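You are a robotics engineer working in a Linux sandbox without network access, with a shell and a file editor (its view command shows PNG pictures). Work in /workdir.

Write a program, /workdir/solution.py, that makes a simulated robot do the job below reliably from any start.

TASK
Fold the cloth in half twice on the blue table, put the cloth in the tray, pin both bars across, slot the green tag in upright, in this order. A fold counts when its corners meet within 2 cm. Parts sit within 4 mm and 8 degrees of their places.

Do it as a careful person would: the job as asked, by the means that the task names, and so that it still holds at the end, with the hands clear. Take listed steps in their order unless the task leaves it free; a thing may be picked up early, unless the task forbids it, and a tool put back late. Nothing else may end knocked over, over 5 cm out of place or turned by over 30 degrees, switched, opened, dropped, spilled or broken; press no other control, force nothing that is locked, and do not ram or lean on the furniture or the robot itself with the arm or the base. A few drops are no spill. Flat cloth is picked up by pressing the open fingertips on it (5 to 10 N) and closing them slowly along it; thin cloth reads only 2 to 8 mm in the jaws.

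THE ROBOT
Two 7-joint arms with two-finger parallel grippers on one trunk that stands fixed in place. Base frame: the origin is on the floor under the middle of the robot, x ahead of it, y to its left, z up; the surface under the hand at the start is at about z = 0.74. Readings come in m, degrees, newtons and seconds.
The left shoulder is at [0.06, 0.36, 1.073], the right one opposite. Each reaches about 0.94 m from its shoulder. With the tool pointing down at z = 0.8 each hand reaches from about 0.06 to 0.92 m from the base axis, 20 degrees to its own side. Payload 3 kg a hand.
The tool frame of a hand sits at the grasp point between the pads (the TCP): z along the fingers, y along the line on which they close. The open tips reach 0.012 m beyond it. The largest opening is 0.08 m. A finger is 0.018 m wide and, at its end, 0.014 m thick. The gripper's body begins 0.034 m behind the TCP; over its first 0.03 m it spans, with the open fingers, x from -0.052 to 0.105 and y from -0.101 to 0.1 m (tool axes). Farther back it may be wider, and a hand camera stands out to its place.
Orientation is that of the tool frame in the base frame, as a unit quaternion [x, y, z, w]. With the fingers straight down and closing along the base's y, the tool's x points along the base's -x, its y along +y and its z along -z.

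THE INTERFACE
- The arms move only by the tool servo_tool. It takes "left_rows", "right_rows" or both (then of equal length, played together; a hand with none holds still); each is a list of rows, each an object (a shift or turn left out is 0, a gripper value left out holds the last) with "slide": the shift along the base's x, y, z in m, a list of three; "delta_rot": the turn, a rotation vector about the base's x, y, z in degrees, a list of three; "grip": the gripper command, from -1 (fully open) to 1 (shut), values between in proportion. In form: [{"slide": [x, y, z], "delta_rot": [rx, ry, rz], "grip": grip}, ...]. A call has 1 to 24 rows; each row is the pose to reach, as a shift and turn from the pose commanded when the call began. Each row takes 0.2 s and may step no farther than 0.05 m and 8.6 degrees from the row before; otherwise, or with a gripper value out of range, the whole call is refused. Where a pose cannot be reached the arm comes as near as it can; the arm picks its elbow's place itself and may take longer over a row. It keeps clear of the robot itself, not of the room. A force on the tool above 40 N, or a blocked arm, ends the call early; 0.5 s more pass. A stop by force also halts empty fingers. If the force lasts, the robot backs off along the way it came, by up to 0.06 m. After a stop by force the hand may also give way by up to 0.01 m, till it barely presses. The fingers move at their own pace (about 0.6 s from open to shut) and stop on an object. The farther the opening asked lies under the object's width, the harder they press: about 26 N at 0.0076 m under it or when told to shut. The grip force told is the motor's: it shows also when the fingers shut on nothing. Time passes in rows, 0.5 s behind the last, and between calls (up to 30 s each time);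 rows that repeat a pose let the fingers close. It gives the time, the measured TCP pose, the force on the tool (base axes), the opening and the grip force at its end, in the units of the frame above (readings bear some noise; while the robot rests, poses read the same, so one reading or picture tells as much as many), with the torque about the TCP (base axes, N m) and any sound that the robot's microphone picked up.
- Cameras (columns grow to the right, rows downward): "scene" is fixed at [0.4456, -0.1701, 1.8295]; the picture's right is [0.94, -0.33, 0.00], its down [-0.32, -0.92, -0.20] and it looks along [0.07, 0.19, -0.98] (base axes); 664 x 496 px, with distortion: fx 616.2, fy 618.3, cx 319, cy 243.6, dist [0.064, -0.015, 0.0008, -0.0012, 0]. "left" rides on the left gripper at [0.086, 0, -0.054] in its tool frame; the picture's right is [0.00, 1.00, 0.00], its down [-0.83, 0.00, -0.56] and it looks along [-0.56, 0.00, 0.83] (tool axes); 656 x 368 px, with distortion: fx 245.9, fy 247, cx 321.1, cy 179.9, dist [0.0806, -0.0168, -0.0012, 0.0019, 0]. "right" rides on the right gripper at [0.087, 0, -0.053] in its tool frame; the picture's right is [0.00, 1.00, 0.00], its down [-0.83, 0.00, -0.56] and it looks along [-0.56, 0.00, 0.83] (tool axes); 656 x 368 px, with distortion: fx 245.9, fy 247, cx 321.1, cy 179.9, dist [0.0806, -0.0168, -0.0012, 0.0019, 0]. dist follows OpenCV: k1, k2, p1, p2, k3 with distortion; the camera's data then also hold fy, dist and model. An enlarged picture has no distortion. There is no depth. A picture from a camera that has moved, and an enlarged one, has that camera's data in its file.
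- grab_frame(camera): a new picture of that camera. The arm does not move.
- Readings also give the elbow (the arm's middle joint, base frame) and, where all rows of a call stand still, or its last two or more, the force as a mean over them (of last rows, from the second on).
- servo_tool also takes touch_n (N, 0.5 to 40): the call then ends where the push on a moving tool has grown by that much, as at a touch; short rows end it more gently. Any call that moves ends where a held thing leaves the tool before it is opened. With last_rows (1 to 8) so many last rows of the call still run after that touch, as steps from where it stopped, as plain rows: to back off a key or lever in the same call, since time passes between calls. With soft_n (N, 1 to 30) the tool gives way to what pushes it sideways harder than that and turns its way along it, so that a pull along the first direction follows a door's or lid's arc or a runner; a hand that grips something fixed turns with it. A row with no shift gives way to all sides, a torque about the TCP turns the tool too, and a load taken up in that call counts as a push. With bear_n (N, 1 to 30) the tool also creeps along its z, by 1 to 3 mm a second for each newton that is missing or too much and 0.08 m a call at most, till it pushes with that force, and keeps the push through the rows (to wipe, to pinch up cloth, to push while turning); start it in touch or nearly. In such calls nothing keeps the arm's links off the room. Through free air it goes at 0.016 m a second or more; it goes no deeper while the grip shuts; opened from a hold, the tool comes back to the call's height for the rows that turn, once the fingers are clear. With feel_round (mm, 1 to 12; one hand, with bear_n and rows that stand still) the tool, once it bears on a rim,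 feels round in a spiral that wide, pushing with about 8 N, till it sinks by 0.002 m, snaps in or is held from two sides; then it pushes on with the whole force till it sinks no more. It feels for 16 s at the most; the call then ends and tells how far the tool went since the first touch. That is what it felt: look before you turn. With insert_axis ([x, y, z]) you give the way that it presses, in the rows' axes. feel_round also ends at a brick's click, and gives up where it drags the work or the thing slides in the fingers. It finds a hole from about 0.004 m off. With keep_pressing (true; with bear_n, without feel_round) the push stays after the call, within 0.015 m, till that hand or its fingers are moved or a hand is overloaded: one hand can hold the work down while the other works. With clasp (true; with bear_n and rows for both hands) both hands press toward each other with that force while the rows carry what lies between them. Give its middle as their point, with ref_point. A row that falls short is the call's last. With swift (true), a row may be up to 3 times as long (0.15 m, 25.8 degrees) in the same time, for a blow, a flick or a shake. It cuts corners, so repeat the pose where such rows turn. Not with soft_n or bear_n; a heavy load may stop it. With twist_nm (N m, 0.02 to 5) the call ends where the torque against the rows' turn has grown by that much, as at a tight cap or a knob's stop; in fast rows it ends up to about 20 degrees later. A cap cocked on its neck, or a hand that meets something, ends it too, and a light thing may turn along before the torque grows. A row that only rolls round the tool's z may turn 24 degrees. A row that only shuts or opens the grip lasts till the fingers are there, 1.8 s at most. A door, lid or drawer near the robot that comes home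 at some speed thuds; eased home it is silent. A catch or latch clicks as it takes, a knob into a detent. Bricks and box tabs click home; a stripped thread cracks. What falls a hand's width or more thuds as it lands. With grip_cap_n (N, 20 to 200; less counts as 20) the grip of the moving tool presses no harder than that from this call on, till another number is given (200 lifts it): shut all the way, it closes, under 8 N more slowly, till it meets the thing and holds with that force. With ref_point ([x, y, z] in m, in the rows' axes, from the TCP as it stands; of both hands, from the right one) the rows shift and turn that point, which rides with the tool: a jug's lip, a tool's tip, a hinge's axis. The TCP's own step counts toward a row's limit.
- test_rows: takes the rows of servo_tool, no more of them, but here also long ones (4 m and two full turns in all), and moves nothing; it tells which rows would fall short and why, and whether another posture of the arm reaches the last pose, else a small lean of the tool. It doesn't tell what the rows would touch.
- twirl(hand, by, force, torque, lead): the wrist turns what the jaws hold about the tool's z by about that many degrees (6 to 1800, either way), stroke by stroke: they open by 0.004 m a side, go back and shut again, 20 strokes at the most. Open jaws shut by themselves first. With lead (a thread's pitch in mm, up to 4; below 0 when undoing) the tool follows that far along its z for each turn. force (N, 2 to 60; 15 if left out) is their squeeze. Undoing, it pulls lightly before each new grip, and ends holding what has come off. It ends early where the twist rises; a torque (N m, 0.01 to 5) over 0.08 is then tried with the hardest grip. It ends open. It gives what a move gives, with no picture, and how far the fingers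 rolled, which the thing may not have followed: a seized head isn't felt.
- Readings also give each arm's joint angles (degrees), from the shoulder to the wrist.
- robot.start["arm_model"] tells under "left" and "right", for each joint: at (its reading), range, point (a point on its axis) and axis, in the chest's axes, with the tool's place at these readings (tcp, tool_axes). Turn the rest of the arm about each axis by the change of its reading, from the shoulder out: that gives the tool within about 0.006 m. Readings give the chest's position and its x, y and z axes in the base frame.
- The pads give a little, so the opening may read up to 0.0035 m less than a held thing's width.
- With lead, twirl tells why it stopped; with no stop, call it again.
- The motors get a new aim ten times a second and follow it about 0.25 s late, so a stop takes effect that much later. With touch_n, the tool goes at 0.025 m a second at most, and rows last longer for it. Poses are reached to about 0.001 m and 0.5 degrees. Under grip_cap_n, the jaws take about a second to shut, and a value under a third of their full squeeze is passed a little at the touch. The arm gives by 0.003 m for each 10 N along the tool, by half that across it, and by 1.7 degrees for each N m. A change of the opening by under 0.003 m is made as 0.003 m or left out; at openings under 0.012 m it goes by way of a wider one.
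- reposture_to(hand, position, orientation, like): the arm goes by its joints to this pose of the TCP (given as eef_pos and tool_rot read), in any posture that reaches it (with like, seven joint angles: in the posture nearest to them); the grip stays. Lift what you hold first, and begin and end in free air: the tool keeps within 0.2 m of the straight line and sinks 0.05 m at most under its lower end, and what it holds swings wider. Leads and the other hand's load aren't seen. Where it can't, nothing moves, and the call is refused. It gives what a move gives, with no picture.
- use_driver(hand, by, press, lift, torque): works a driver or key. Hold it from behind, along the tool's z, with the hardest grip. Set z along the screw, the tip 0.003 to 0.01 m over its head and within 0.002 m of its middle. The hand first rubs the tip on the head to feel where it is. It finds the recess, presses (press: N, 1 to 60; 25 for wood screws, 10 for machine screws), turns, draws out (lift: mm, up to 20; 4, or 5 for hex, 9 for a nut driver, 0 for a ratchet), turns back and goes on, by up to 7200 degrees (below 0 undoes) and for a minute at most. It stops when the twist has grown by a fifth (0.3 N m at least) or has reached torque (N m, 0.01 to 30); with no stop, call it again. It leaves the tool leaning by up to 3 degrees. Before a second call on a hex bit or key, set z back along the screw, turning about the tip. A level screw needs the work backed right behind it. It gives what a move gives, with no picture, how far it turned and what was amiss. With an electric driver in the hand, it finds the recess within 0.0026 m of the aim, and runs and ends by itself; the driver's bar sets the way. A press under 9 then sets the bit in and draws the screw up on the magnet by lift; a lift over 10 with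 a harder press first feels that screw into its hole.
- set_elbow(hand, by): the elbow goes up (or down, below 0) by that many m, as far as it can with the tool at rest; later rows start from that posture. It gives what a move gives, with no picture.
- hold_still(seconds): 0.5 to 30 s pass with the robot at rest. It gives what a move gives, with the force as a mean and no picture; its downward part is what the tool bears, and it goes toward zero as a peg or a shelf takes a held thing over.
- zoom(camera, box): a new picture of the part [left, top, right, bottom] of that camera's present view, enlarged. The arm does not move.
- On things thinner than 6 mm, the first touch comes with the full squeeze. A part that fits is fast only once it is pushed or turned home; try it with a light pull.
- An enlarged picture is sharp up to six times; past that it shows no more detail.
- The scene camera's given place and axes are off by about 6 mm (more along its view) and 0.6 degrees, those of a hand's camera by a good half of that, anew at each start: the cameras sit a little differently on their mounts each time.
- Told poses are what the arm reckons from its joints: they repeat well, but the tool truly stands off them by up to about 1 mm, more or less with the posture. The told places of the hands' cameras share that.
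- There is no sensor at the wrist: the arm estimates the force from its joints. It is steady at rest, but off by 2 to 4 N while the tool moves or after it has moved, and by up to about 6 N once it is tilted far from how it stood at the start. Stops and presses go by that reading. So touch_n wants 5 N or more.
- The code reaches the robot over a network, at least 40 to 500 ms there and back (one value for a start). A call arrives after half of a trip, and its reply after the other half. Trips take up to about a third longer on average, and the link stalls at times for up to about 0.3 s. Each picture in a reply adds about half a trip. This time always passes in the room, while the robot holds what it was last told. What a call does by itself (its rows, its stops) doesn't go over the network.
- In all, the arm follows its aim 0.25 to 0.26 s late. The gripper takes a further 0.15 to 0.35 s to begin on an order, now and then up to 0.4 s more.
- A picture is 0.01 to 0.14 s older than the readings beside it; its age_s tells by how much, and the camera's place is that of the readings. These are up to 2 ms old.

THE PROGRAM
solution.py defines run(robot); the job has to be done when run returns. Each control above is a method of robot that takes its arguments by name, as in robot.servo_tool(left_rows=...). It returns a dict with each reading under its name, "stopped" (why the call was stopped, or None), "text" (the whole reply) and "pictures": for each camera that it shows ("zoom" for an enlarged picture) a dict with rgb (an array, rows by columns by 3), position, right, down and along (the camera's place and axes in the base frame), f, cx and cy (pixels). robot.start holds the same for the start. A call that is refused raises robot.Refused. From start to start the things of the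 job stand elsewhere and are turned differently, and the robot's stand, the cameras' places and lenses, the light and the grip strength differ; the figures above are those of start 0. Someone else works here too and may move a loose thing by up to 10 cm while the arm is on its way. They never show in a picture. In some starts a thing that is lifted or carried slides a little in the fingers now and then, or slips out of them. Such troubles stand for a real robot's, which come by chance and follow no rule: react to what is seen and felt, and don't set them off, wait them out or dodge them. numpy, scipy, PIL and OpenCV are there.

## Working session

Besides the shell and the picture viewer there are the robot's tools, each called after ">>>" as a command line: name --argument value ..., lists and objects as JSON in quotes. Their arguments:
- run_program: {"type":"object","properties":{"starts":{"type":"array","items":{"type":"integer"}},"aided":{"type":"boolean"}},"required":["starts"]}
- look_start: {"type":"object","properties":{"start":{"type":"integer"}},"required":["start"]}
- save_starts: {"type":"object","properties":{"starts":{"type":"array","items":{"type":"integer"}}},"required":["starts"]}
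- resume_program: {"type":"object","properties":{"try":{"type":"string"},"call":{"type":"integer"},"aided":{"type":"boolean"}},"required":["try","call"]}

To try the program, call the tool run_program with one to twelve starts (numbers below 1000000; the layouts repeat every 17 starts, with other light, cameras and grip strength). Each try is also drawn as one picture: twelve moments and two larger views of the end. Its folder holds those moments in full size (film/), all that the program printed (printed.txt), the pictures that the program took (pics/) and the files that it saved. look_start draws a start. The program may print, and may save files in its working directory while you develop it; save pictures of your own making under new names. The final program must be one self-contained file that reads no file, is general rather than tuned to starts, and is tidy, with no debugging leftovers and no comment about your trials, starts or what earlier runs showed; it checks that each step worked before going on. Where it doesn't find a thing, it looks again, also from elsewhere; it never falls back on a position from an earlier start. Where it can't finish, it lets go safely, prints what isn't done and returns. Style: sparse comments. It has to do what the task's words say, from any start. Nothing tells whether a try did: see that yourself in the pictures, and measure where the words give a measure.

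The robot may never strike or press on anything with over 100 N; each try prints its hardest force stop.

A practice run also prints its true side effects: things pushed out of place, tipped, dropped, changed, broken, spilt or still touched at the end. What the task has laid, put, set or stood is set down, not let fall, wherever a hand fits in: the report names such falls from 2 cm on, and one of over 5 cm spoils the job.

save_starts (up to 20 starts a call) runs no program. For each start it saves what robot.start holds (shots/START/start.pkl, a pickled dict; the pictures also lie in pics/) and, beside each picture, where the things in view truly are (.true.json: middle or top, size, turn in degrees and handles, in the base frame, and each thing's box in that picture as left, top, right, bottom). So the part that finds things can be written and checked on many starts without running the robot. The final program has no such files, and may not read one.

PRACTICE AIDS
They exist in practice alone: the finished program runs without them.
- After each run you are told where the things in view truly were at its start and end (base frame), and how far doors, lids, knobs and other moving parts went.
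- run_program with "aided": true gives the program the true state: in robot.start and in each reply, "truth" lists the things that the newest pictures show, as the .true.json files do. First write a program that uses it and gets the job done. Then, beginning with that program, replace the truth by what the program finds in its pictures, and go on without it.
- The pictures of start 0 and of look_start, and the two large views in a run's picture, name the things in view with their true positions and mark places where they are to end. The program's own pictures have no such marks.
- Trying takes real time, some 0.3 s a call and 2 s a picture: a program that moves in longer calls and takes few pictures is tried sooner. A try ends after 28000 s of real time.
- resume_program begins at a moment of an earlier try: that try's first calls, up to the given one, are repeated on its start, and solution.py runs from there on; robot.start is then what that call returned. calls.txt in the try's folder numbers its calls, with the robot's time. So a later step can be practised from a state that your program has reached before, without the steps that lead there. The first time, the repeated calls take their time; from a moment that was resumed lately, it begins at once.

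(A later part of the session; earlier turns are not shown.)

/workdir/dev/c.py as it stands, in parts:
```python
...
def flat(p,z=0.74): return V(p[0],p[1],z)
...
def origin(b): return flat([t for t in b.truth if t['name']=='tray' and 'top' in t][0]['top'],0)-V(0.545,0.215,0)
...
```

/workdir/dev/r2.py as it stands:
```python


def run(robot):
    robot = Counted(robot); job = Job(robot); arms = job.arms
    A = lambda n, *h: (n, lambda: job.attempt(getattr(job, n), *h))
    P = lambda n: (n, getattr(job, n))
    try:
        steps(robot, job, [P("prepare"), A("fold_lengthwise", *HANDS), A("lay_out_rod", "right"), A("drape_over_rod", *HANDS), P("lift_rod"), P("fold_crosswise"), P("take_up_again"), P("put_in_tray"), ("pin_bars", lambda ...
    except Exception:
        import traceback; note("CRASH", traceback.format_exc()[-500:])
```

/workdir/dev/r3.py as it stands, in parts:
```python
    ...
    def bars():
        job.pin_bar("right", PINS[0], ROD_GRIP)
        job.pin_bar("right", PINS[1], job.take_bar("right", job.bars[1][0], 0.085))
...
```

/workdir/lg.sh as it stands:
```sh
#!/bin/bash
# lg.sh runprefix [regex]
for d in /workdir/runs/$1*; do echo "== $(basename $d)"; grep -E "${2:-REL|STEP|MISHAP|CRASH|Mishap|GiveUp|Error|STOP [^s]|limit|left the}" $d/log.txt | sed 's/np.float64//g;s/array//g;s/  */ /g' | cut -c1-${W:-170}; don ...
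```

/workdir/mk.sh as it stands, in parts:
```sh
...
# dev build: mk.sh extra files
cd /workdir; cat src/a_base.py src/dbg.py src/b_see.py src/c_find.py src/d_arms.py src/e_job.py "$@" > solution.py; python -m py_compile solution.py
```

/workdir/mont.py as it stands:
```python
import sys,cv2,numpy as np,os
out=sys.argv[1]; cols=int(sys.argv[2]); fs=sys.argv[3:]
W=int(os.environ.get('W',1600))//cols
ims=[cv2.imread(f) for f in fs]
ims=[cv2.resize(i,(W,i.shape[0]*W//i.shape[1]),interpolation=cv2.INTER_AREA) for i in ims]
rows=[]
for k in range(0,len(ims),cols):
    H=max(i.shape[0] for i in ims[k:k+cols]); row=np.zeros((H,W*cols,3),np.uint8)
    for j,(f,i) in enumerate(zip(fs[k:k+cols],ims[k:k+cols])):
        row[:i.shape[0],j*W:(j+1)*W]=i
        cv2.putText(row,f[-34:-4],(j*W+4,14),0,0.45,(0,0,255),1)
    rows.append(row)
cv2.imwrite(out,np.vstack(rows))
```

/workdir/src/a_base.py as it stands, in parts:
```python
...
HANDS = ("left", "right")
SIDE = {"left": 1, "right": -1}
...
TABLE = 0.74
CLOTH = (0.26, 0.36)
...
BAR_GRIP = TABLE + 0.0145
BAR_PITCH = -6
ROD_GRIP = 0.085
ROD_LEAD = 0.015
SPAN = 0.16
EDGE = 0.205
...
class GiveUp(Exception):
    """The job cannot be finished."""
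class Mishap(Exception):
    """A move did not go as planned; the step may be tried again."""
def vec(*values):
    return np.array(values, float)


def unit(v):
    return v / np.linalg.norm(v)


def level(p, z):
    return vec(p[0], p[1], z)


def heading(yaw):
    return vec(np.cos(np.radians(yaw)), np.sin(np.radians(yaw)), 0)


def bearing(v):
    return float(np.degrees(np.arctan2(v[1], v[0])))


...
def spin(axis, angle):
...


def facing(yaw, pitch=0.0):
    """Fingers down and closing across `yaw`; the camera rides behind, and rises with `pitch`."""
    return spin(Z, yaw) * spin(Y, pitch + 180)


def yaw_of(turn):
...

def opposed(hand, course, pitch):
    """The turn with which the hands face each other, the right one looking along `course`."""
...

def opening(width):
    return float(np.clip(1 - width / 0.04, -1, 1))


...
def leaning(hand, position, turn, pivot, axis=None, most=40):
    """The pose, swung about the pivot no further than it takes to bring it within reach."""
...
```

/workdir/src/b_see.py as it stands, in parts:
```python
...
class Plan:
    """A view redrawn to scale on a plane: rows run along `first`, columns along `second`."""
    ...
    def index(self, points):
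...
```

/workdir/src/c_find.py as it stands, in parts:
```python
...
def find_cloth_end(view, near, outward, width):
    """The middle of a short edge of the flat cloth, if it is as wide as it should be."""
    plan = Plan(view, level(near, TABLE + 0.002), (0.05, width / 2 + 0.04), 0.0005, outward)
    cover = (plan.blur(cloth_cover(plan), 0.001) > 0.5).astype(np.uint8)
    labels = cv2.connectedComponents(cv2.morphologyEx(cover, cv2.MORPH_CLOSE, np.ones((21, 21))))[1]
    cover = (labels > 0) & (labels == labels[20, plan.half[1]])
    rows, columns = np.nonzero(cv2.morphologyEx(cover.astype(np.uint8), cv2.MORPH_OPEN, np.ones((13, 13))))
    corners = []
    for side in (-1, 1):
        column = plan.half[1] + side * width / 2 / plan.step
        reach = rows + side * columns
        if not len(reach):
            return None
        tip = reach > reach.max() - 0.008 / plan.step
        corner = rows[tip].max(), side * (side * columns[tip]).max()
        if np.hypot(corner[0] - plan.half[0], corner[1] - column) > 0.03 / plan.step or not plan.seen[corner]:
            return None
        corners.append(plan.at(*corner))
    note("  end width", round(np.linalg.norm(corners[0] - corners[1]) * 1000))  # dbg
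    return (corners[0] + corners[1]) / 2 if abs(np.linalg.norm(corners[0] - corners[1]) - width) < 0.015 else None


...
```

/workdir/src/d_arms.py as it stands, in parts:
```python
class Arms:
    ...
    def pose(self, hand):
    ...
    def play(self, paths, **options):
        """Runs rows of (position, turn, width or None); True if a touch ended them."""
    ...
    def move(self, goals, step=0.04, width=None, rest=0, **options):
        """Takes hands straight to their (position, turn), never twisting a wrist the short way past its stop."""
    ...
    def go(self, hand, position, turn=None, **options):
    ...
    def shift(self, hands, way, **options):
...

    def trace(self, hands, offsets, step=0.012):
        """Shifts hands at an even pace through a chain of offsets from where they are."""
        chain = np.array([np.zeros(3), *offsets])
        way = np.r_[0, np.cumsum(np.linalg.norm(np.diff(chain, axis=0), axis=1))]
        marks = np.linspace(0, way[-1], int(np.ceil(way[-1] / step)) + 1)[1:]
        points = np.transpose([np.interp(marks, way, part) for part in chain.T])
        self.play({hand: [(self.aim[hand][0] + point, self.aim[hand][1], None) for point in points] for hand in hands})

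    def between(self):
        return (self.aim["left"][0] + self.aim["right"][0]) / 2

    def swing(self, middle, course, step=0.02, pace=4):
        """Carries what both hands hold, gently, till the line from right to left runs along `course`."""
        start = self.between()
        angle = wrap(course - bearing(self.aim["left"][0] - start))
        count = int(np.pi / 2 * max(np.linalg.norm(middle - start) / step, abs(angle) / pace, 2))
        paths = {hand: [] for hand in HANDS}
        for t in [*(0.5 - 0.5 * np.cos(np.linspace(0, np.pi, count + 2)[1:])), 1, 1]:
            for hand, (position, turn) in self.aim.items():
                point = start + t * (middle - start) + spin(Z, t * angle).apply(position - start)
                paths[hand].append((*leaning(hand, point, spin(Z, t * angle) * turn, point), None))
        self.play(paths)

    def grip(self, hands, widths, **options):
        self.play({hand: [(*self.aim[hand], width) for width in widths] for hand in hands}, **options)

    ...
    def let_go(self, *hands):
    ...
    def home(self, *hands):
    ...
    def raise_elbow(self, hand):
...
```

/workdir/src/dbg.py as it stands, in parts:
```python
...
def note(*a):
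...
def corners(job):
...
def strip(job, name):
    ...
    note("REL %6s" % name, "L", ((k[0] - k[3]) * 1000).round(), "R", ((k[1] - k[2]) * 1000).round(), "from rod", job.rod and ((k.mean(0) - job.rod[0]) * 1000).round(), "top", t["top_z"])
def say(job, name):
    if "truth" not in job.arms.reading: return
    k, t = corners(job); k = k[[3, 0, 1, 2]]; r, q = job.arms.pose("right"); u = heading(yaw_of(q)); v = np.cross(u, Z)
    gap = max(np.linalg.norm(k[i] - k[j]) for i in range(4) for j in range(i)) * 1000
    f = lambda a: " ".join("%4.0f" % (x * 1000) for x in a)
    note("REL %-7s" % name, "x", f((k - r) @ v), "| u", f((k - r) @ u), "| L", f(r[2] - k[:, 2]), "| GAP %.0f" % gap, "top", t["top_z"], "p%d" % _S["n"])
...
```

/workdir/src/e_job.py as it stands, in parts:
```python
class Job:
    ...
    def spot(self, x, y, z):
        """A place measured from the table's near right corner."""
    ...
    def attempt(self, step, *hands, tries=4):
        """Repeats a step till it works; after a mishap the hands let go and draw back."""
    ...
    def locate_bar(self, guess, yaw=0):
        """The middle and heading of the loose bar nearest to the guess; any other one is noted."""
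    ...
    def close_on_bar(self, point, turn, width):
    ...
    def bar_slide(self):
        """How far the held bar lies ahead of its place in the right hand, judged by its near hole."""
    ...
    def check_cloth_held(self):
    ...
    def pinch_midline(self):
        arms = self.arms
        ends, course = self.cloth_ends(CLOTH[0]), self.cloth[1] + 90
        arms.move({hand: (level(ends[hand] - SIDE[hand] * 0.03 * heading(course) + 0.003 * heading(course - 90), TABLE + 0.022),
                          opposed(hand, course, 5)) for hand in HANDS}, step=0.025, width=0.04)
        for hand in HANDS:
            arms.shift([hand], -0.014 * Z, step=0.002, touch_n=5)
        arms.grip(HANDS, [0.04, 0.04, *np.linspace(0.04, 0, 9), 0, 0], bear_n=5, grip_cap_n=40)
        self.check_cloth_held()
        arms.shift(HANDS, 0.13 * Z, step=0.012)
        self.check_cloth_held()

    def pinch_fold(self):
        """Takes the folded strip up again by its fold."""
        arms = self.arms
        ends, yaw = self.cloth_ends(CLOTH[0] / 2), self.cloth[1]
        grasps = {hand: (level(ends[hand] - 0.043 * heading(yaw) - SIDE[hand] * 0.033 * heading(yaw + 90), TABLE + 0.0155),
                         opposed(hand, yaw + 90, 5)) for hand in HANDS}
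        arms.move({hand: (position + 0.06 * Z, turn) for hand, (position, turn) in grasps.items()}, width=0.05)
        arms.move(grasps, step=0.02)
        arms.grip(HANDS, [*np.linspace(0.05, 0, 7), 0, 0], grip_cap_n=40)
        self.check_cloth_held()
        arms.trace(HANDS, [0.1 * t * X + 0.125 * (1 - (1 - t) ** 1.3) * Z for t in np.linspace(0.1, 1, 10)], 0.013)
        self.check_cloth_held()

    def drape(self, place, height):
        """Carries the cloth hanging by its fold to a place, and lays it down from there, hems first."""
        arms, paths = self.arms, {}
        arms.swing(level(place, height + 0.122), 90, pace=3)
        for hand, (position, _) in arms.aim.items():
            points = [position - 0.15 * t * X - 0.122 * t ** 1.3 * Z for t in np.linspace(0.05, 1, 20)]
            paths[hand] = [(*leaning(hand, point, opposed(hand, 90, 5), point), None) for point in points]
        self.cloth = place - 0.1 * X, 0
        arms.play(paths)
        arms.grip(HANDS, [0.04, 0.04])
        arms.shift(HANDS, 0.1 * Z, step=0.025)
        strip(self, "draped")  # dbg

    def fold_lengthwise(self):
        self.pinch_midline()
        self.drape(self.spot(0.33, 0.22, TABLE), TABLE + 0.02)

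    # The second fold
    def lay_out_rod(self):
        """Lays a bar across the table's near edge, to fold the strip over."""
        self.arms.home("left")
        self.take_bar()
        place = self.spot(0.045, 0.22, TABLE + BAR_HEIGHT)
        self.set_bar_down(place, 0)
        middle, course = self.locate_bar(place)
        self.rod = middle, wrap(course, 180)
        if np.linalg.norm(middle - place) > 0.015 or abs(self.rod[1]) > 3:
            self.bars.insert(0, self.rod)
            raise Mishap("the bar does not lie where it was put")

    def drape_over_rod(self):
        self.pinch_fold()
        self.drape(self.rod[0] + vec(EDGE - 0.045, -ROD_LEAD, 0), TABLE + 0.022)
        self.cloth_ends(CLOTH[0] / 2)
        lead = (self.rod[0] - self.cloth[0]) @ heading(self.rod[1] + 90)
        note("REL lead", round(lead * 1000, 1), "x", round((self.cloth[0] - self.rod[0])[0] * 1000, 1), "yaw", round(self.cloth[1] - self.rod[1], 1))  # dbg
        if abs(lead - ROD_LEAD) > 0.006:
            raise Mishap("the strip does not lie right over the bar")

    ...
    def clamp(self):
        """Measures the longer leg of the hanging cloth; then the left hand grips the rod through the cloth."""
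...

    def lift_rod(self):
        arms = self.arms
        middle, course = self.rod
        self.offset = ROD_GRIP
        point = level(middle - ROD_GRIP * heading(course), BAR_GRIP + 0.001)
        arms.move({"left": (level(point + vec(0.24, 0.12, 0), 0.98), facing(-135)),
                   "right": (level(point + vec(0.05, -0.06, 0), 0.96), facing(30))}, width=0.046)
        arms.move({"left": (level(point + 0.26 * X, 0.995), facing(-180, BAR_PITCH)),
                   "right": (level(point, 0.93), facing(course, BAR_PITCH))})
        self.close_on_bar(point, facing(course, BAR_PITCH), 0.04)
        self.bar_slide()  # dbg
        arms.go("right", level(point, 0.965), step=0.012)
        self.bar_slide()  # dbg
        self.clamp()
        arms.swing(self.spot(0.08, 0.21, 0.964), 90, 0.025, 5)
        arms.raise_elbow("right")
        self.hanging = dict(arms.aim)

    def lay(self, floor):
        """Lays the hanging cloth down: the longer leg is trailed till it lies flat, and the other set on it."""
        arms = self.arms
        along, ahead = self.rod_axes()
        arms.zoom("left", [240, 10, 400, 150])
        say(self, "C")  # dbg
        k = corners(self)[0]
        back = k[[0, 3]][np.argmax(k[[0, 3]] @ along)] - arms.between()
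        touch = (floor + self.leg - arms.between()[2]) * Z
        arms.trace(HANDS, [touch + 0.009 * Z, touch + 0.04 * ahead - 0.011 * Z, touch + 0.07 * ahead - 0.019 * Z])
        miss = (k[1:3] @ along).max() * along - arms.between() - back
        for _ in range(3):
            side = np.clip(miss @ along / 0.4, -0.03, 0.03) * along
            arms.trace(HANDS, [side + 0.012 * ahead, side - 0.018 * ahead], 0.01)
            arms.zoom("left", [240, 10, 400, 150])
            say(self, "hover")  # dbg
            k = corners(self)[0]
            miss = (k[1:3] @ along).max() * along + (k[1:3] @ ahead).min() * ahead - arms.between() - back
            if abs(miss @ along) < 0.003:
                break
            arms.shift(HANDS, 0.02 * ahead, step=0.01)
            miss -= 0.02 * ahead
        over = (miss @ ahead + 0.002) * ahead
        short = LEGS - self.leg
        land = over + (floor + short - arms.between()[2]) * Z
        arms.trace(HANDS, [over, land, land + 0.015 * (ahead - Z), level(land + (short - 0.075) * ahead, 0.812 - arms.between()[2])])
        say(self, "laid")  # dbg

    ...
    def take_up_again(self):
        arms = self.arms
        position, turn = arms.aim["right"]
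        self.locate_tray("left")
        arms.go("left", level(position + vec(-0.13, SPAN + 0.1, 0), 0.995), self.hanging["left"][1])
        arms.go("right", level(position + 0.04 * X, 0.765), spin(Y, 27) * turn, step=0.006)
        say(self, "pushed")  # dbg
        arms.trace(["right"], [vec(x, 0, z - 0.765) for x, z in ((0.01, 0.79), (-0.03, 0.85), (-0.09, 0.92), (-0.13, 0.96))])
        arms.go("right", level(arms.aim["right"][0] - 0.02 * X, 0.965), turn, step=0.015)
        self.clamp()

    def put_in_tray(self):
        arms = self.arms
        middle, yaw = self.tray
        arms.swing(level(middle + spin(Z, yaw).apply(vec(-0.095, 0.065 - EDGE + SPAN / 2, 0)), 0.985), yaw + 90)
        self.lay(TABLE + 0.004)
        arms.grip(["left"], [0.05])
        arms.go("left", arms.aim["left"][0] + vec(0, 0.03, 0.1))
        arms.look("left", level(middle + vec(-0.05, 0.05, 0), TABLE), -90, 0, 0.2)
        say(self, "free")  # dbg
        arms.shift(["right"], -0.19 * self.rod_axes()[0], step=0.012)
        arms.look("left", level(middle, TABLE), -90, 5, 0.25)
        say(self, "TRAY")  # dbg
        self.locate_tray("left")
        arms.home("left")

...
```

View /workdir/view/a.png

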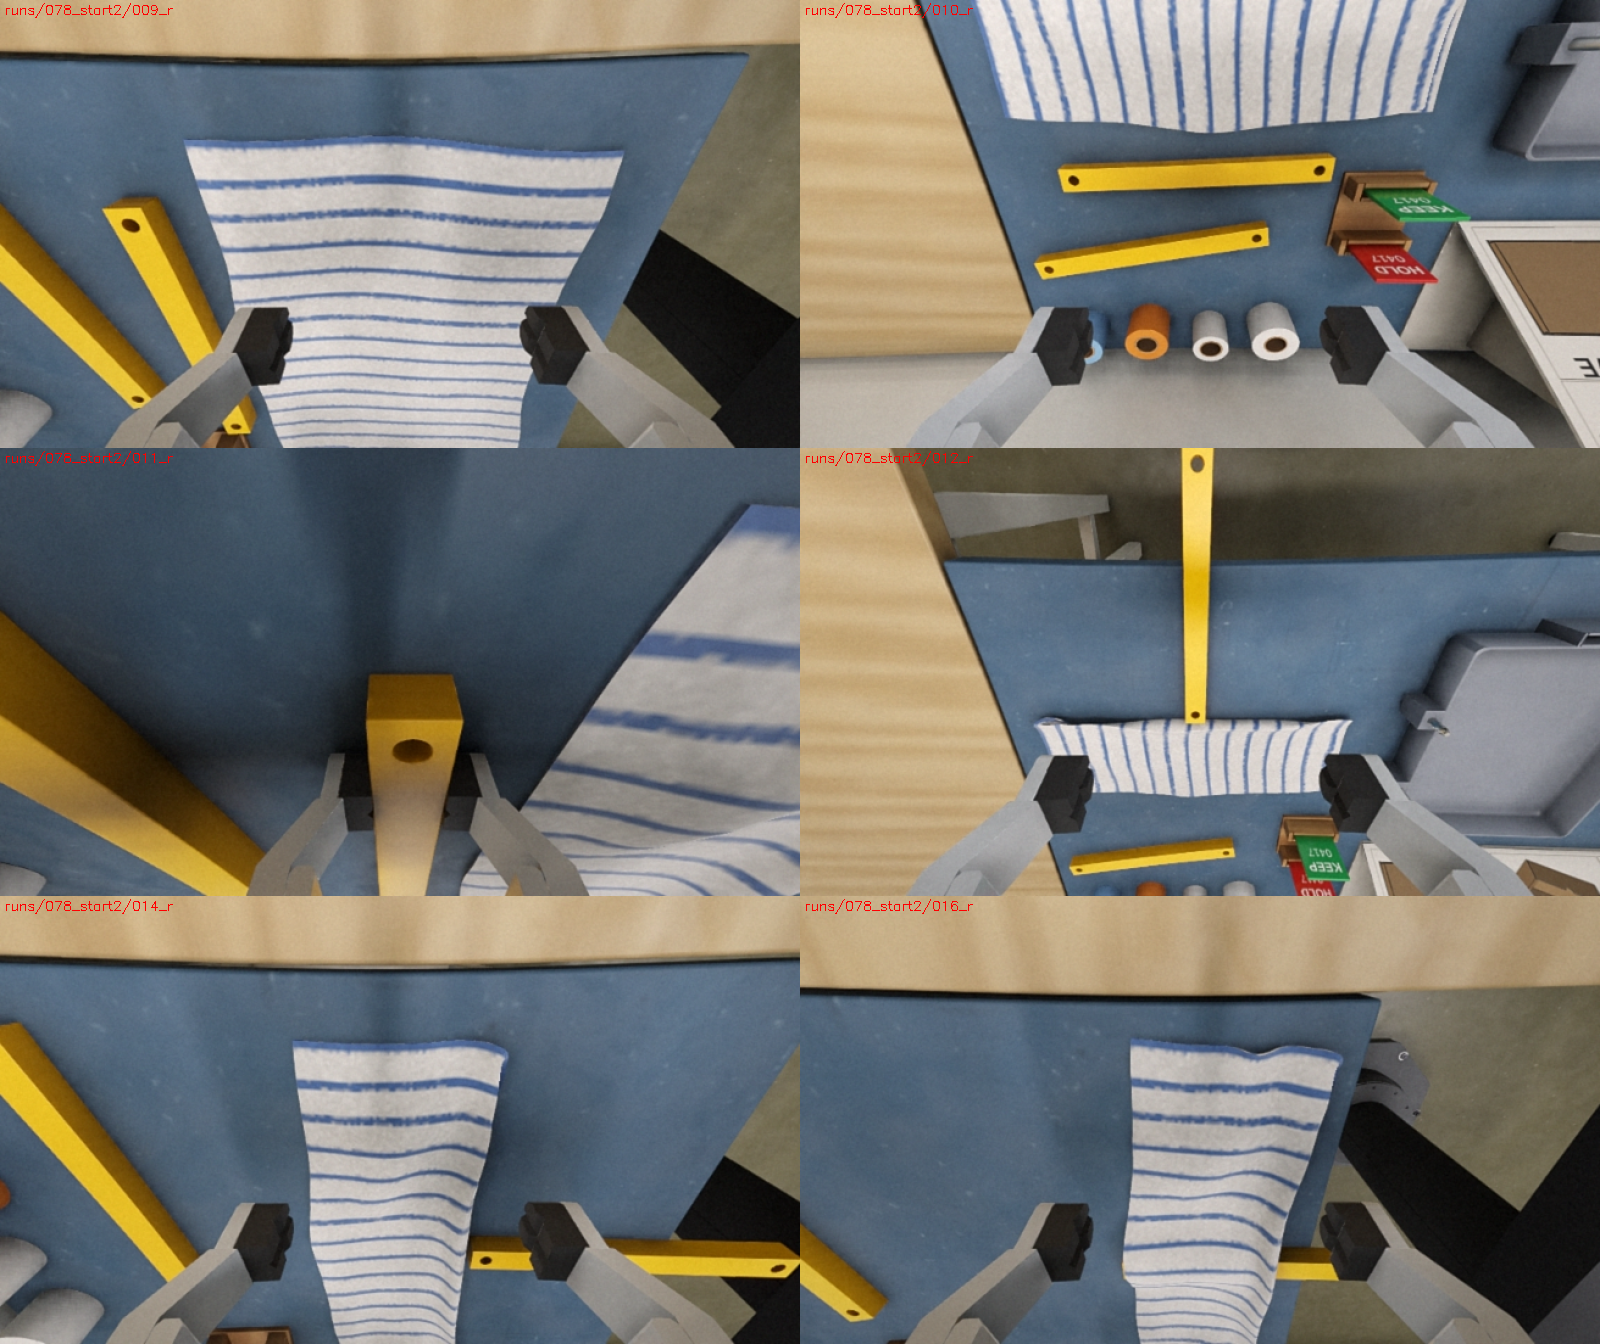

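```bash
cd /workdir; python - <<'E'
def sub(f,a,b):
    s=open(f).read(); assert s.count(a)==1,(f,a,s.count(a)); open(f,'w').write(s.replace(a,b))
def block(f,a,b,new):
    s=open(f).read(); i=s.index(a); j=s.index(b,i); open(f,'w').write(s[:i]+new+s[j:])
A='src/d_arms.py'; J='src/e_job.py'; C='src/c_find.py'
block(A,'    def trace(','    def between(','''    def trace(self, hands, offsets, step=0.012):
        """Shifts hands at an even pace through a chain of offsets from where they are."""
        self.play({hand: [(self.aim[hand][0] + point, self.aim[hand][1], None) for point in walk(offsets, step)]
                   for hand in hands})

''')
block(A,'    def swing(','    def grip(','''    def swing(self, hands, start, goal, angle, step=0.02, pace=4):
        """Gently carries a point of what the hands hold from start to goal, turning it about the upright."""
        count = int(np.pi / 2 * max(np.linalg.norm(goal - start) / step, abs(angle) / pace, 2))
        paths = {hand: [] for hand in hands}
        for t in [*(0.5 - 0.5 * np.cos(np.linspace(0, np.pi, count + 2)[1:])), 1, 1]:
            for hand in hands:
                position, turn = self.aim[hand]
                point = start + t * (goal - start) + spin(Z, t * angle).apply(position - start)
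                paths[hand].append((*leaning(hand, point, spin(Z, t * angle) * turn, point), None))
        self.play(paths)

''')
sub('src/a_base.py','def opening(','''def walk(offsets, step):
    """Evenly spaced points along a chain of offsets from the origin."""
    chain = np.array([np.zeros(3), *offsets])
    way = np.r_[0, np.cumsum(np.linalg.norm(np.diff(chain, axis=0), axis=1))]
    marks = np.linspace(0, way[-1], int(np.ceil(way[-1] / step)) + 1)[1:]
    return np.transpose([np.interp(marks, way, part) for part in chain.T])


def opening(''')
sub(J," + 0.003 * heading(course - 90), TABLE + 0.022)",", TABLE + 0.022)")
block(J,'    def drape(','    def fold_lengthwise(','''    def drape(self, place, height):
        """Carries the cloth hanging by its fold to a place, and lays it from there, trailing the hems so that none curls."""
        arms, paths = self.arms, {}
        start = level(place, TABLE + 0.128)
        arms.swing(HANDS, arms.between(), start + 0.012 * Z, 90 - bearing(arms.aim["left"][0] - arms.between()), pace=3)
        flat(self, "hang1")  # dbg
        chain = [vec(0, 0, -0.012), vec(-0.045, 0, -0.026), vec(-0.08, 0, -0.037), vec(-0.15, 0, height - start[2] - 0.012)]
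        for hand, (position, _) in arms.aim.items():
            paths[hand] = [(*leaning(hand, point, opposed(hand, 90, 5), point), None) for point in position + walk(chain, 0.01)]
        self.cloth = place - 0.1 * X, 0
        arms.play({h: p[:5] for h, p in paths.items()}); flat(self, "d1"); arms.play({h: p[5:10] for h, p in paths.items()}); flat(self, "d2"); paths = {h: p[10:] for h, p in paths.items()}  # dbg
        arms.play(paths)
        arms.grip(HANDS, [0.04, 0.04])
        arms.shift(HANDS, 0.1 * Z, step=0.025)
        strip(self, "draped")  # dbg

''')
sub('src/dbg.py','def say(','''def flat(job, name):
    if "truth" not in job.arms.reading: return
    k, t = corners(job); l, r = job.arms.pose("left")[0], job.arms.pose("right")[0]; f = lambda a: ((a) * 1000).round().astype(int)
    note("FLAT %6s" % name, "L in/out", f(level(k[0] - l, k[0][2] - TABLE)), f(level(k[3] - l, k[3][2] - TABLE)), "R", f(level(k[1] - r, k[1][2] - TABLE)), f(level(k[2] - r, k[2][2] - TABLE)), "h", f(l[2] - TABLE))
def say(''')
block(J,'    def lift_rod(','    def lay(','''    def lift_rod(self):
        """Lifts the rod with the strip hanging over it, and turns it so that the left hand can reach its tip."""
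        arms = self.arms
        middle, course = self.rod
        self.offset = ROD_GRIP
        point, turn = level(middle - ROD_GRIP * heading(course), BAR_GRIP + 0.001), facing(course, BAR_PITCH)
        arms.home("left")
        arms.go("right", level(point + 0.16 * X, 0.9), turn, width=0.04)
        arms.raise_elbow("right")
        self.close_on_bar(point, turn, 0.04)
        if abs(self.bar_slide()) > 0.008:
            raise Mishap("the rod was moved")
        arms.go("right", level(point, 0.965), step=0.012)
        arms.swing(["right"], point, point + 0.12 * X, 0)
        arms.raise_elbow("right")
        say(self, "lifted")  # dbg
        arms.swing(["right"], arms.aim["right"][0], self.spot(0.08, 0.13, 0.965), 90 - course, pace=5)
        say(self, "turned")  # dbg
        self.clamp()

    def hang_on_rod(self):
        """Gets the strip to hang over a rod that both hands hold; after a mishap it is laid aside, to begin again."""
        for _ in range(4):
            self.attempt(self.lay_out_rod, "right")
            self.attempt(self.drape_over_rod, *HANDS)
            try:
                return self.lift_rod()
            except Mishap as mishap:
                note("MISHAP lift_rod", mishap)  # dbg
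                self.arms.let_go(*HANDS)
            self.bars.insert(0, self.rod)
            self.attempt(self.lay_strip_aside, *HANDS)
        raise GiveUp("the strip could not be lifted on the rod")

    def lay_strip_aside(self):
        self.pinch_fold()
        self.drape(self.spot(0.33, 0.22, TABLE), TABLE + 0.022)

''')
sub(J,'''        arms.go("left", level(position + vec(-0.13, SPAN + 0.1, 0), 0.995), self.hanging["left"][1])
''','''        arms.go("left", level(position + vec(-0.13, SPAN + 0.1, 0), 0.995), facing(-90, BAR_PITCH))
''')
sub(J,'''        arms.swing(level(middle + spin(Z, yaw).apply(vec(-0.095, 0.065 - EDGE + SPAN / 2, 0)), 0.985), yaw + 90)
''','''        goal = level(middle + spin(Z, yaw).apply(vec(-0.095, 0.065 - EDGE, 0)), 0.985)
        arms.swing(HANDS, arms.aim["right"][0], goal, yaw + 90 - yaw_of(arms.aim["right"][1]))
''')
sub(J,'''        arms.trace(HANDS, [0.1 * t * X + 0.125 * (1 - (1 - t) ** 1.3) * Z for t in np.linspace(0.1, 1, 10)], 0.013)
        self.check_cloth_held()
''','''        arms.trace(HANDS, [0.1 * t * X + 0.125 * (1 - (1 - t) ** 1.3) * Z for t in np.linspace(0.1, 1, 10)], 0.013)
        self.check_cloth_held()
        way = arms.aim["left"][0] - arms.aim["right"][0]
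        slack = (CLOTH[1] - 0.066) * unit(way) - way
        if slack @ way > 0.002:
            arms.move({hand: (position + SIDE[hand] * 0.45 * slack, turn) for hand, (position, turn) in arms.aim.items()}, step=0.01)
''')
sub(J,'''        middle, course = self.locate_bar(place)
''','''        self.arms.shift(["right"], 0.12 * X)
        self.arms.raise_elbow("right")
        middle, course = self.locate_bar(place)
''')
sub(J,'self.drape(self.rod[0] + vec(EDGE - 0.045, -ROD_LEAD, 0), TABLE + 0.022)','self.drape(self.rod[0] + vec(EDGE - 0.045, -ROD_LEAD, 0), TABLE + 0.022)')
sub(C,'plan = Plan(view, level(near, TABLE + 0.002), (0.05, width / 2 + 0.04), 0.0005, outward)','plan = Plan(view, level(near, TABLE + 0.002), (0.07, width / 2 + 0.04), 0.0005, outward)')
sub(C,'> 0.03 / plan.step or not plan.seen[corner]','> 0.05 / plan.step or not plan.seen[corner]')
sub('dev/r2.py','A("lay_out_rod", "right"), A("drape_over_rod", *HANDS), P("lift_rod")','P("hang_on_rod")')
E
./mk.sh dev/r2.py
```

```text
(no output)
```

>>> run_program --starts '[2,8]' --aided true

```text
start 2: the program ran to its end; ended at 275 s after 121 calls; force stops 0; side effects: ks bar is still touched; ticking is still touched; picture: runs/079_start2/film.png
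truly, at the start (base frame, m): cloth middle [0.58, -0.229, 0.741], its own corners [[0.445, -0.042, 0.741], [0.446, -0.402, 0.742], [0.706, -0.411, 0.741], [0.705, -0.051, 0.741]], 100% lying open; blue table top [0.699, 0.215, 0.74], turned -90.0 degrees; tray top [0.595, 0.115, 0.744], turned -90.0 degrees; keeper bar middle [0.741, -0.248, 0.748], turned -88.0 degrees; keeper bar middle [0.829, -0.295, 0.748], turned 100.0 degrees; green tag middle [0.755, -0.07, 0.78], turned -90.0 degrees; brown mailer front wall middle [0.477, 0.61, 0.741], turned to 0.0 degrees (shut 90.0, open 0.0); brown mailer right front ear middle [0.478, 0.482, 0.741], turned to -0.0 degrees (shut 90.0, open 0.0); brown mailer middle [0.57, 0.61, 0.741], turned -90.0 degrees; brown mailer left front ear middle [0.478, 0.739, 0.741], turned to -0.0 degrees (shut 90.0, open 0.0); brown mailer right outer wall middle [0.57, 0.478, 0.741], turned to 0.0 degrees (shut 90.0, open 0.0); brown mailer right wall top middle [0.57, 0.445, 0.741], turned to 0.0 degrees (shut 90.0, open 0.0); brown mailer left outer wall middle [0.57, 0.743, 0.741], turned to 0.0 degrees (shut 90.0, open 0.0); brown mailer right inner wall middle [0.57, 0.414, 0.741], turned to 0.0 degrees (shut 90.0, open 0.0); brown mailer back wall middle [0.663, 0.61, 0.741], turned to -0.0 degrees (shut 90.0, open 0.0); brown mailer left wall top middle [0.57, 0.775, 0.741], turned to 0.0 degrees (shut 90.0, open 0.0)
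truly, at the end (base frame, m): cloth middle [0.387, -0.261, 0.891], its own corners [[0.337, -0.298, 0.817], [0.332, -0.26, 0.791], [0.337, -0.246, 0.778], [0.329, -0.299, 0.837]], 10% lying open; blue table top [0.699, 0.215, 0.74], turned -90.0 degrees; tray top [0.595, 0.115, 0.744], turned -90.0 degrees; keeper bar middle [0.448, -0.26, 0.958], turned 3.0 degrees; keeper bar middle [0.829, -0.295, 0.748], turned 100.0 degrees; green tag middle [0.755, -0.07, 0.78], turned -90.0 degrees; red tag middle [0.815, -0.07, 0.78], turned -90.0 degrees; tray middle [0.589, 0.115, 0.767], turned -90.0 degrees
truly, parts that move: brown mailer front wall turns from 90 (shut) to 0 (open) degrees: 0 at the start, 0 to 0 on the way, 0 at the end; brown mailer right front ear turns from 90 (shut) to 0 (open) degrees: -0 at the start, -0 to -0 on the way, -0 at the end; brown mailer left front ear turns from 90 (shut) to 0 (open) degrees: -0 at the start, -0 to -0 on the way, -0 at the end; brown mailer right outer wall turns from 90 (shut) to 0 (open) degrees: 0 at the start, 0 to 0 on the way, 0 at the end; brown mailer right wall top turns from 90 (shut) to 0 (open) degrees: 0 at the start, 0 to 0 on the way, 0 at the end; brown mailer left outer wall turns from 90 (shut) to 0 (open) degrees: 0 at the start, 0 to 0 on the way, 0 at the end; brown mailer right inner wall turns from 90 (shut) to 0 (open) degrees: 0 at the start, 0 to 0 on the way, 0 at the end; brown mailer back wall turns from 90 (shut) to 0 (open) degrees: -0 at the start, -0 to -0 on the way, -0 at the end

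start 8: the program ran to its end; ended at 307 s after 140 calls; force stops 0; side effects: ks bar is still touched; picture: runs/079_start8/film.png
truly, at the start (base frame, m): cloth middle [0.508, -0.187, 0.741], its own corners [[0.381, 0.005, 0.741], [0.367, -0.355, 0.742], [0.626, -0.374, 0.741], [0.64, -0.015, 0.741]], 100% lying open; blue table top [0.649, 0.265, 0.74], turned -90.0 degrees; tray top [0.545, 0.165, 0.744], turned -90.0 degrees; keeper bar middle [0.807, -0.222, 0.748], turned -88.0 degrees; keeper bar middle [0.74, -0.226, 0.748], turned -100.0 degrees; green tag middle [0.705, -0.02, 0.78], turned -90.0 degrees; tray middle [0.539, 0.165, 0.767], turned -90.0 degrees; swatch pad middle [0.6, 0.365, 0.752], turned -180.0 degrees; leaflet middle [0.843, 0.275, 0.873], turned -90.0 degrees; binding roll middle [0.46, 0.365, 0.756], turned 90.0 degrees; red tag middle [0.765, -0.02, 0.78], turned -90.0 degrees; brown mailer right inner wall middle [0.52, 0.463, 0.741], turned to 0.0 degrees (shut 90.0, open 0.0); brown mailer right wall top middle [0.52, 0.495, 0.741], turned to 0.0 degrees (shut 90.0, open 0.0); brown mailer right back ear middle [0.612, 0.532, 0.741], turned to 0.0 degrees (shut 90.0, open 0.0); brown mailer right outer wall middle [0.52, 0.527, 0.741], turned to 0.0 degrees (shut 90.0, open 0.0); label roll middle [0.89, -0.255, 0.76], turned 90.0 degrees
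truly, at the end (base frame, m): cloth middle [0.581, 0.147, 0.756], its own corners [[0.522, 0.203, 0.748], [0.506, 0.207, 0.748], [0.514, 0.214, 0.745], [0.514, 0.204, 0.749]], 24% lying open; blue table top [0.649, 0.265, 0.74], turned -90.0 degrees; tray top [0.545, 0.165, 0.744], turned -90.0 degrees; keeper bar middle [0.807, -0.222, 0.748], turned -88.0 degrees; keeper bar middle [0.604, -0.103, 0.801], turned -90.0 degrees; green tag middle [0.705, -0.02, 0.78], turned -90.0 degrees; red tag middle [0.765, -0.02, 0.78], turned -90.0 degrees; label roll middle [0.89, -0.255, 0.76], turned 90.0 degrees; label roll middle [0.898, -0.18, 0.76], turned 90.0 degrees; label roll middle [0.89, -0.105, 0.76], turned 90.0 degrees; brown mailer right front ear middle [0.428, 0.532, 0.741], turned to -0.0 degrees (shut 90.0, open 0.0); brown mailer right wall top middle [0.52, 0.495, 0.741], turned to 0.0 degrees (shut 90.0, open 0.0); brown mailer right outer wall middle [0.52, 0.527, 0.741], turned to 0.0 degrees (shut 90.0, open 0.0); brown mailer right inner wall middle [0.52, 0.463, 0.741], turned to 0.0 degrees (shut 90.0, open 0.0); binding roll middle [0.46, 0.365, 0.756], turned 90.0 degrees; label roll middle [0.898, -0.33, 0.76], turned 90.0 degrees
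truly, parts that move: brown mailer right inner wall turns from 90 (shut) to 0 (open) degrees: 0 at the start, 0 to 0 on the way, 0 at the end; brown mailer right wall top turns from 90 (shut) to 0 (open) degrees: 0 at the start, 0 to 0 on the way, 0 at the end; brown mailer right back ear turns from 90 (shut) to 0 (open) degrees: 0 at the start, 0 to 0 on the way, 0 at the end; brown mailer right outer wall turns from 90 (shut) to 0 (open) degrees: 0 at the start, 0 to 0 on the way, 0 at the end; brown mailer front wall turns from 90 (shut) to 0 (open) degrees: 0 at the start, 0 to 0 on the way, 0 at the end; brown mailer back wall turns from 90 (shut) to 0 (open) degrees: -0 at the start, -0 to -0 on the way, -0 at the end; brown mailer right front ear turns from 90 (shut) to 0 (open) degrees: -0 at the start, -0 to -0 on the way, -0 at the end
```

```bash
cd /workdir; ./lg.sh 079 "REL|FLAT|STEP|MISHAP|CRASH|Mishap|GiveUp|Error|STOP [^se]|limit|left the"
```

```text
== 079_start2
 0.0 STEP prepare call 0
 38.7 STEP fold_lengthwise call 18
 67.8 FLAT hang1 L in/out [-4 35 11] [14 22 17] R [ -7 -27 12] [ -4 -35 13] h 137
 69.7 FLAT d1 L in/out [22 36 1] [25 23 1] R [ 23 -27 1] [ 36 -35 1] h 114
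 71.8 FLAT d2 L in/out [53 37 1] [55 27 2] R [ 50 -28 1] [ 54 -37 2] h 99
 78.1 REL draped L [ 3. 9. -2.] R [-4. 8. -1.] from rod None top 0.757
 78.1 STEP hang_on_rod call 33
 143.3 FLAT hang1 L in/out [-9 29 11] [ 6 15 14] R [-10 -37 45] [ 23 -47 56] h 138
 145.2 FLAT d1 L in/out [22 27 1] [36 14 1] R [ -5 -37 21] [ 23 -47 34] h 114
 147.1 FLAT d2 L in/out [58 32 1] [62 17 2] R [ -1 -30 6] [ 20 -45 18] h 100
 154.8 REL draped L [-2. 15. -2.] R [-26. 17. -4.] from rod [104. -17. -14.] top 0.771
 156.4 REL lead 17.5 x 49.9 yaw -3.0
 186.9 REL lifted x -21 -10 8 25 | u 199 195 186 193 | L 132 150 176 186 | GAP 71 top 0.977 p17
 195.1 REL turned x -21 -10 8 25 | u 198 196 186 193 | L 132 150 178 186 | GAP 71 top 0.977 p17
 199.4 REL A x -21 -11 8 25 | u 199 196 187 193 | L 133 151 178 186 | GAP 71 top 0.977 p18
 204.2 REL B x -21 -10 8 25 | u 199 196 187 193 | L 133 151 178 187 | GAP 71 top 0.977 p19
 207.9 REL hang x -29 -22 3 27 | u 200 196 188 193 | L 131 151 176 186 | GAP 80 top 0.978 p19
 207.9 STEP fold_crosswise call 92
 207.9 REL C x -29 -22 4 27 | u 200 196 188 193 | L 131 151 177 187 | GAP 80 top 0.978 p20
 215.4 REL hover x -31 -29 1 16 | u 199 194 190 199 | L 131 150 163 163 | GAP 57 top 0.918 p21
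 219.5 REL laid x -96 -96 -107 -91 | u 193 195 187 199 | L 65 67 66 70 | GAP 20 top 0.826 p21
 221.4 REL down x -102 -105 -116 -100 | u 199 204 197 208 | L 17 19 18 22 | GAP 20 top 0.786 p21
 228.3 REL TABLE x -104 -105 -115 -100 | u 200 204 196 207 | L 17 19 18 22 | GAP 19 top 0.787 p22
 228.3 STEP take_up_again call 104
 239.3 REL pushed x -109 -110 -121 -105 | u 203 208 200 211 | L 18 20 19 23 | GAP 20 top 0.791 p23
 247.9 REL A x -23 -22 9 22 | u 206 199 193 191 | L 132 152 179 189 | GAP 74 top 0.975 p24
 251.7 REL B x -23 -23 9 22 | u 206 199 193 191 | L 132 152 179 189 | GAP 74 top 0.975 p25
 259.2 REL hang x -24 -23 4 19 | u 207 199 193 190 | L 132 152 178 189 | GAP 73 top 0.975 p25
 259.2 STEP put_in_tray call 118
 274.8 CRASH on.py", line 1009, in put_in_tray
 raise Mishap(stop)
<run_path>.Mishap: stopped in row 2 (left hand): the arm was blocked (arm near the other arm); the commanded pose is now the measured one
== 079_start8
 0.0 STEP prepare call 0
 38.3 STEP fold_lengthwise call 18
 76.0 FLAT hang1 L in/out [-5 36 13] [ 1 24 15] R [ -6 -26 12] [ -4 -35 13] h 139
 77.8 FLAT d1 L in/out [30 35 1] [29 26 3] R [ 26 -27 1] [ 34 -35 1] h 117
 79.8 FLAT d2 L in/out [51 36 1] [50 28 3] R [ 51 -28 1] [ 57 -36 1] h 101
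 87.1 REL draped L [ 3. 8. -2.] R [-4. 9. -1.] from rod None top 0.757
 87.1 STEP hang_on_rod call 33
 154.1 FLAT hang1 L in/out [ 1 39 13] [13 26 19] R [ -6 -27 12] [ -4 -38 15] h 139
 155.9 FLAT d1 L in/out [38 37 1] [34 28 5] R [ 26 -29 1] [ 33 -37 1] h 117
 157.8 FLAT d2 L in/out [62 38 1] [58 29 4] R [ 56 -29 1] [ 62 -37 1] h 102
 164.5 REL draped L [ 5. 8. -2.] R [-3. 8. -1.] from rod [121. -14. -14.] top 0.771
 165.9 REL lead 14.9 x 57.5 yaw -0.2
 195.6 REL lifted x -28 -24 17 27 | u 204 200 192 204 | L 153 168 195 200 | GAP 72 top 0.967 p17
 203.5 REL turned x -26 -24 18 28 | u 211 208 198 209 | L 155 170 197 202 | GAP 72 top 0.965 p17
 208.3 REL A x -26 -24 18 28 | u 211 208 198 209 | L 155 170 197 202 | GAP 72 top 0.965 p18
 211.9 REL B x -26 -24 18 28 | u 211 208 198 209 | L 155 170 197 202 | GAP 72 top 0.965 p19
 214.8 REL hang x -30 -24 16 24 | u 211 208 199 210 | L 155 172 196 200 | GAP 70 top 0.964 p19
 214.8 STEP fold_crosswise call 92
 214.8 REL C x -27 -23 15 25 | u 211 207 199 210 | L 155 172 196 200 | GAP 69 top 0.964 p20
 221.4 REL hover x -25 -25 -15 -7 | u 205 198 186 198 | L 157 177 180 180 | GAP 31 top 0.923 p21
 225.5 REL hover x -25 -23 2 13 | u 205 198 194 209 | L 158 178 180 180 | GAP 44 top 0.922 p22
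 230.6 REL laid x -63 -76 -88 -77 | u 206 203 193 209 | L 68 70 70 73 | GAP 28 top 0.819 p22
 232.7 REL down x -75 -88 -100 -89 | u 209 207 196 212 | L 17 19 19 22 | GAP 28 top 0.791 p22
 239.8 REL TABLE x -75 -89 -100 -89 | u 208 206 196 212 | L 18 20 20 23 | GAP 28 top 0.794 p23
 239.8 STEP take_up_again call 107
 251.7 REL pushed x -109 -123 -133 -124 | u 200 196 184 202 | L 20 22 22 25 | GAP 29 top 0.79 p24
 259.9 REL A x -24 -23 10 19 | u 209 198 199 195 | L 135 156 185 198 | GAP 78 top 0.971 p25
 263.6 REL B x -24 -23 10 19 | u 208 197 198 195 | L 135 156 185 198 | GAP 77 top 0.97 p26
 266.8 REL hang x -28 -25 7 18 | u 209 198 202 198 | L 136 157 183 196 | GAP 76 top 0.972 p26
 266.8 STEP put_in_tray call 121
 275.4 REL C x -31 -26 5 17 | u 209 198 200 197 | L 137 158 184 198 | GAP 79 top 0.991 p27
 281.1 REL hover x -33 -28 4 13 | u 210 199 204 211 | L 137 158 173 173 | GAP 58 top 0.924 p28
 286.1 REL laid x -89 -82 -97 -89 | u 201 200 204 211 | L 66 67 67 70 | GAP 15 top 0.822 p28
 290.7 REL free x -91 -84 -99 -91 | u 201 199 203 211 | L 66 67 67 70 | GAP 16 top 0.822 p29
 298.5 REL TRAY x -90 -82 -98 -90 | u 391 390 394 401 | L 64 65 65 68 | GAP 16 top 0.813 p30
 305.6 STEP pin_bars call 140
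```

```bash
cd /workdir; W=200 ./lg.sh 079_start2 "." | awk '$1>=128 && $1<=146' | cut -c1-175; python mont.py view/a.png 3 runs/079_start2/014_r.png runs/079_start2/016_r.png runs/079_start2/022_l.png runs/079_start2/01[89]_lz.png runs/079_start2/02[01]_lz.png runs/079_start8/01[89]_lz.png runs/079_start8/02[0-2]_lz.png runs/079_start8/02[78]_lz.png runs/079_start8/029_l.png
```

```text
 130.0 mv l [584.1 -84.1 813. ] w49.9 F[1 2 0] J[ 44 45 -4 90 -2 49 -47] | r [ 586.2 -377.2 814.6] w49.6 F[1 0 2] J[ 40 30 -38 131 27 28 -109] 
 131.5 mv l [584.2 -84.9 754. ] w49.9 F[3 3 6] J[ 45 52 -5 87 0 44 -48] | r [ 586.6 -376.6 754.9] w49.6 F[0 1 6] J[ 34 38 -30 128 35 22 -113] 
 137.0 mv l [584. -84.5 754.3] w2.2 F[0 0 3] J[ 45 52 -5 88 0 44 -48] | r [ 585.9 -376.4 755.8] w3.7 F[0 1 6] J[ 34 38 -30 128 34 23 -113] 
 140.6 mv l [683.6 -84.3 878.1] w2.2 F[1 1 0] J[ 39 56 -4 60 -1 67 -53] | r [ 685.8 -376.8 879.5] w3.4 F[-1 0 0] J[ 36 35 -40 110 23 44 -105] 
 143.3 mv l [602.3 -97.6 877.7] w2.2 F[2 2 2] J[ 44 43 -4 83 -2 57 -48] | r [ 603.1 -390.2 878.6] w3.4 F[ 3 0 -1] J[ 44 23 -45 128 19 36 -105] 
 143.3 FLAT hang1 L in/out [-9 29 11] [ 6 15 14] R [-10 -37 45] [ 23 -47 56] h 138
 145.2 mv l [567.9 -97.3 854.4] w2.2 F[2 2 0] J[ 47 40 -5 92 -1 52 -46] | r [ 567.8 -390.2 855.5] w3.4 F[1 2 2] J[ 45 22 -45 135 20 30 -105] 
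 145.2 FLAT d1 L in/out [22 27 1] [36 14 1] R [ -5 -37 21] [ 23 -47 34] h 114
```

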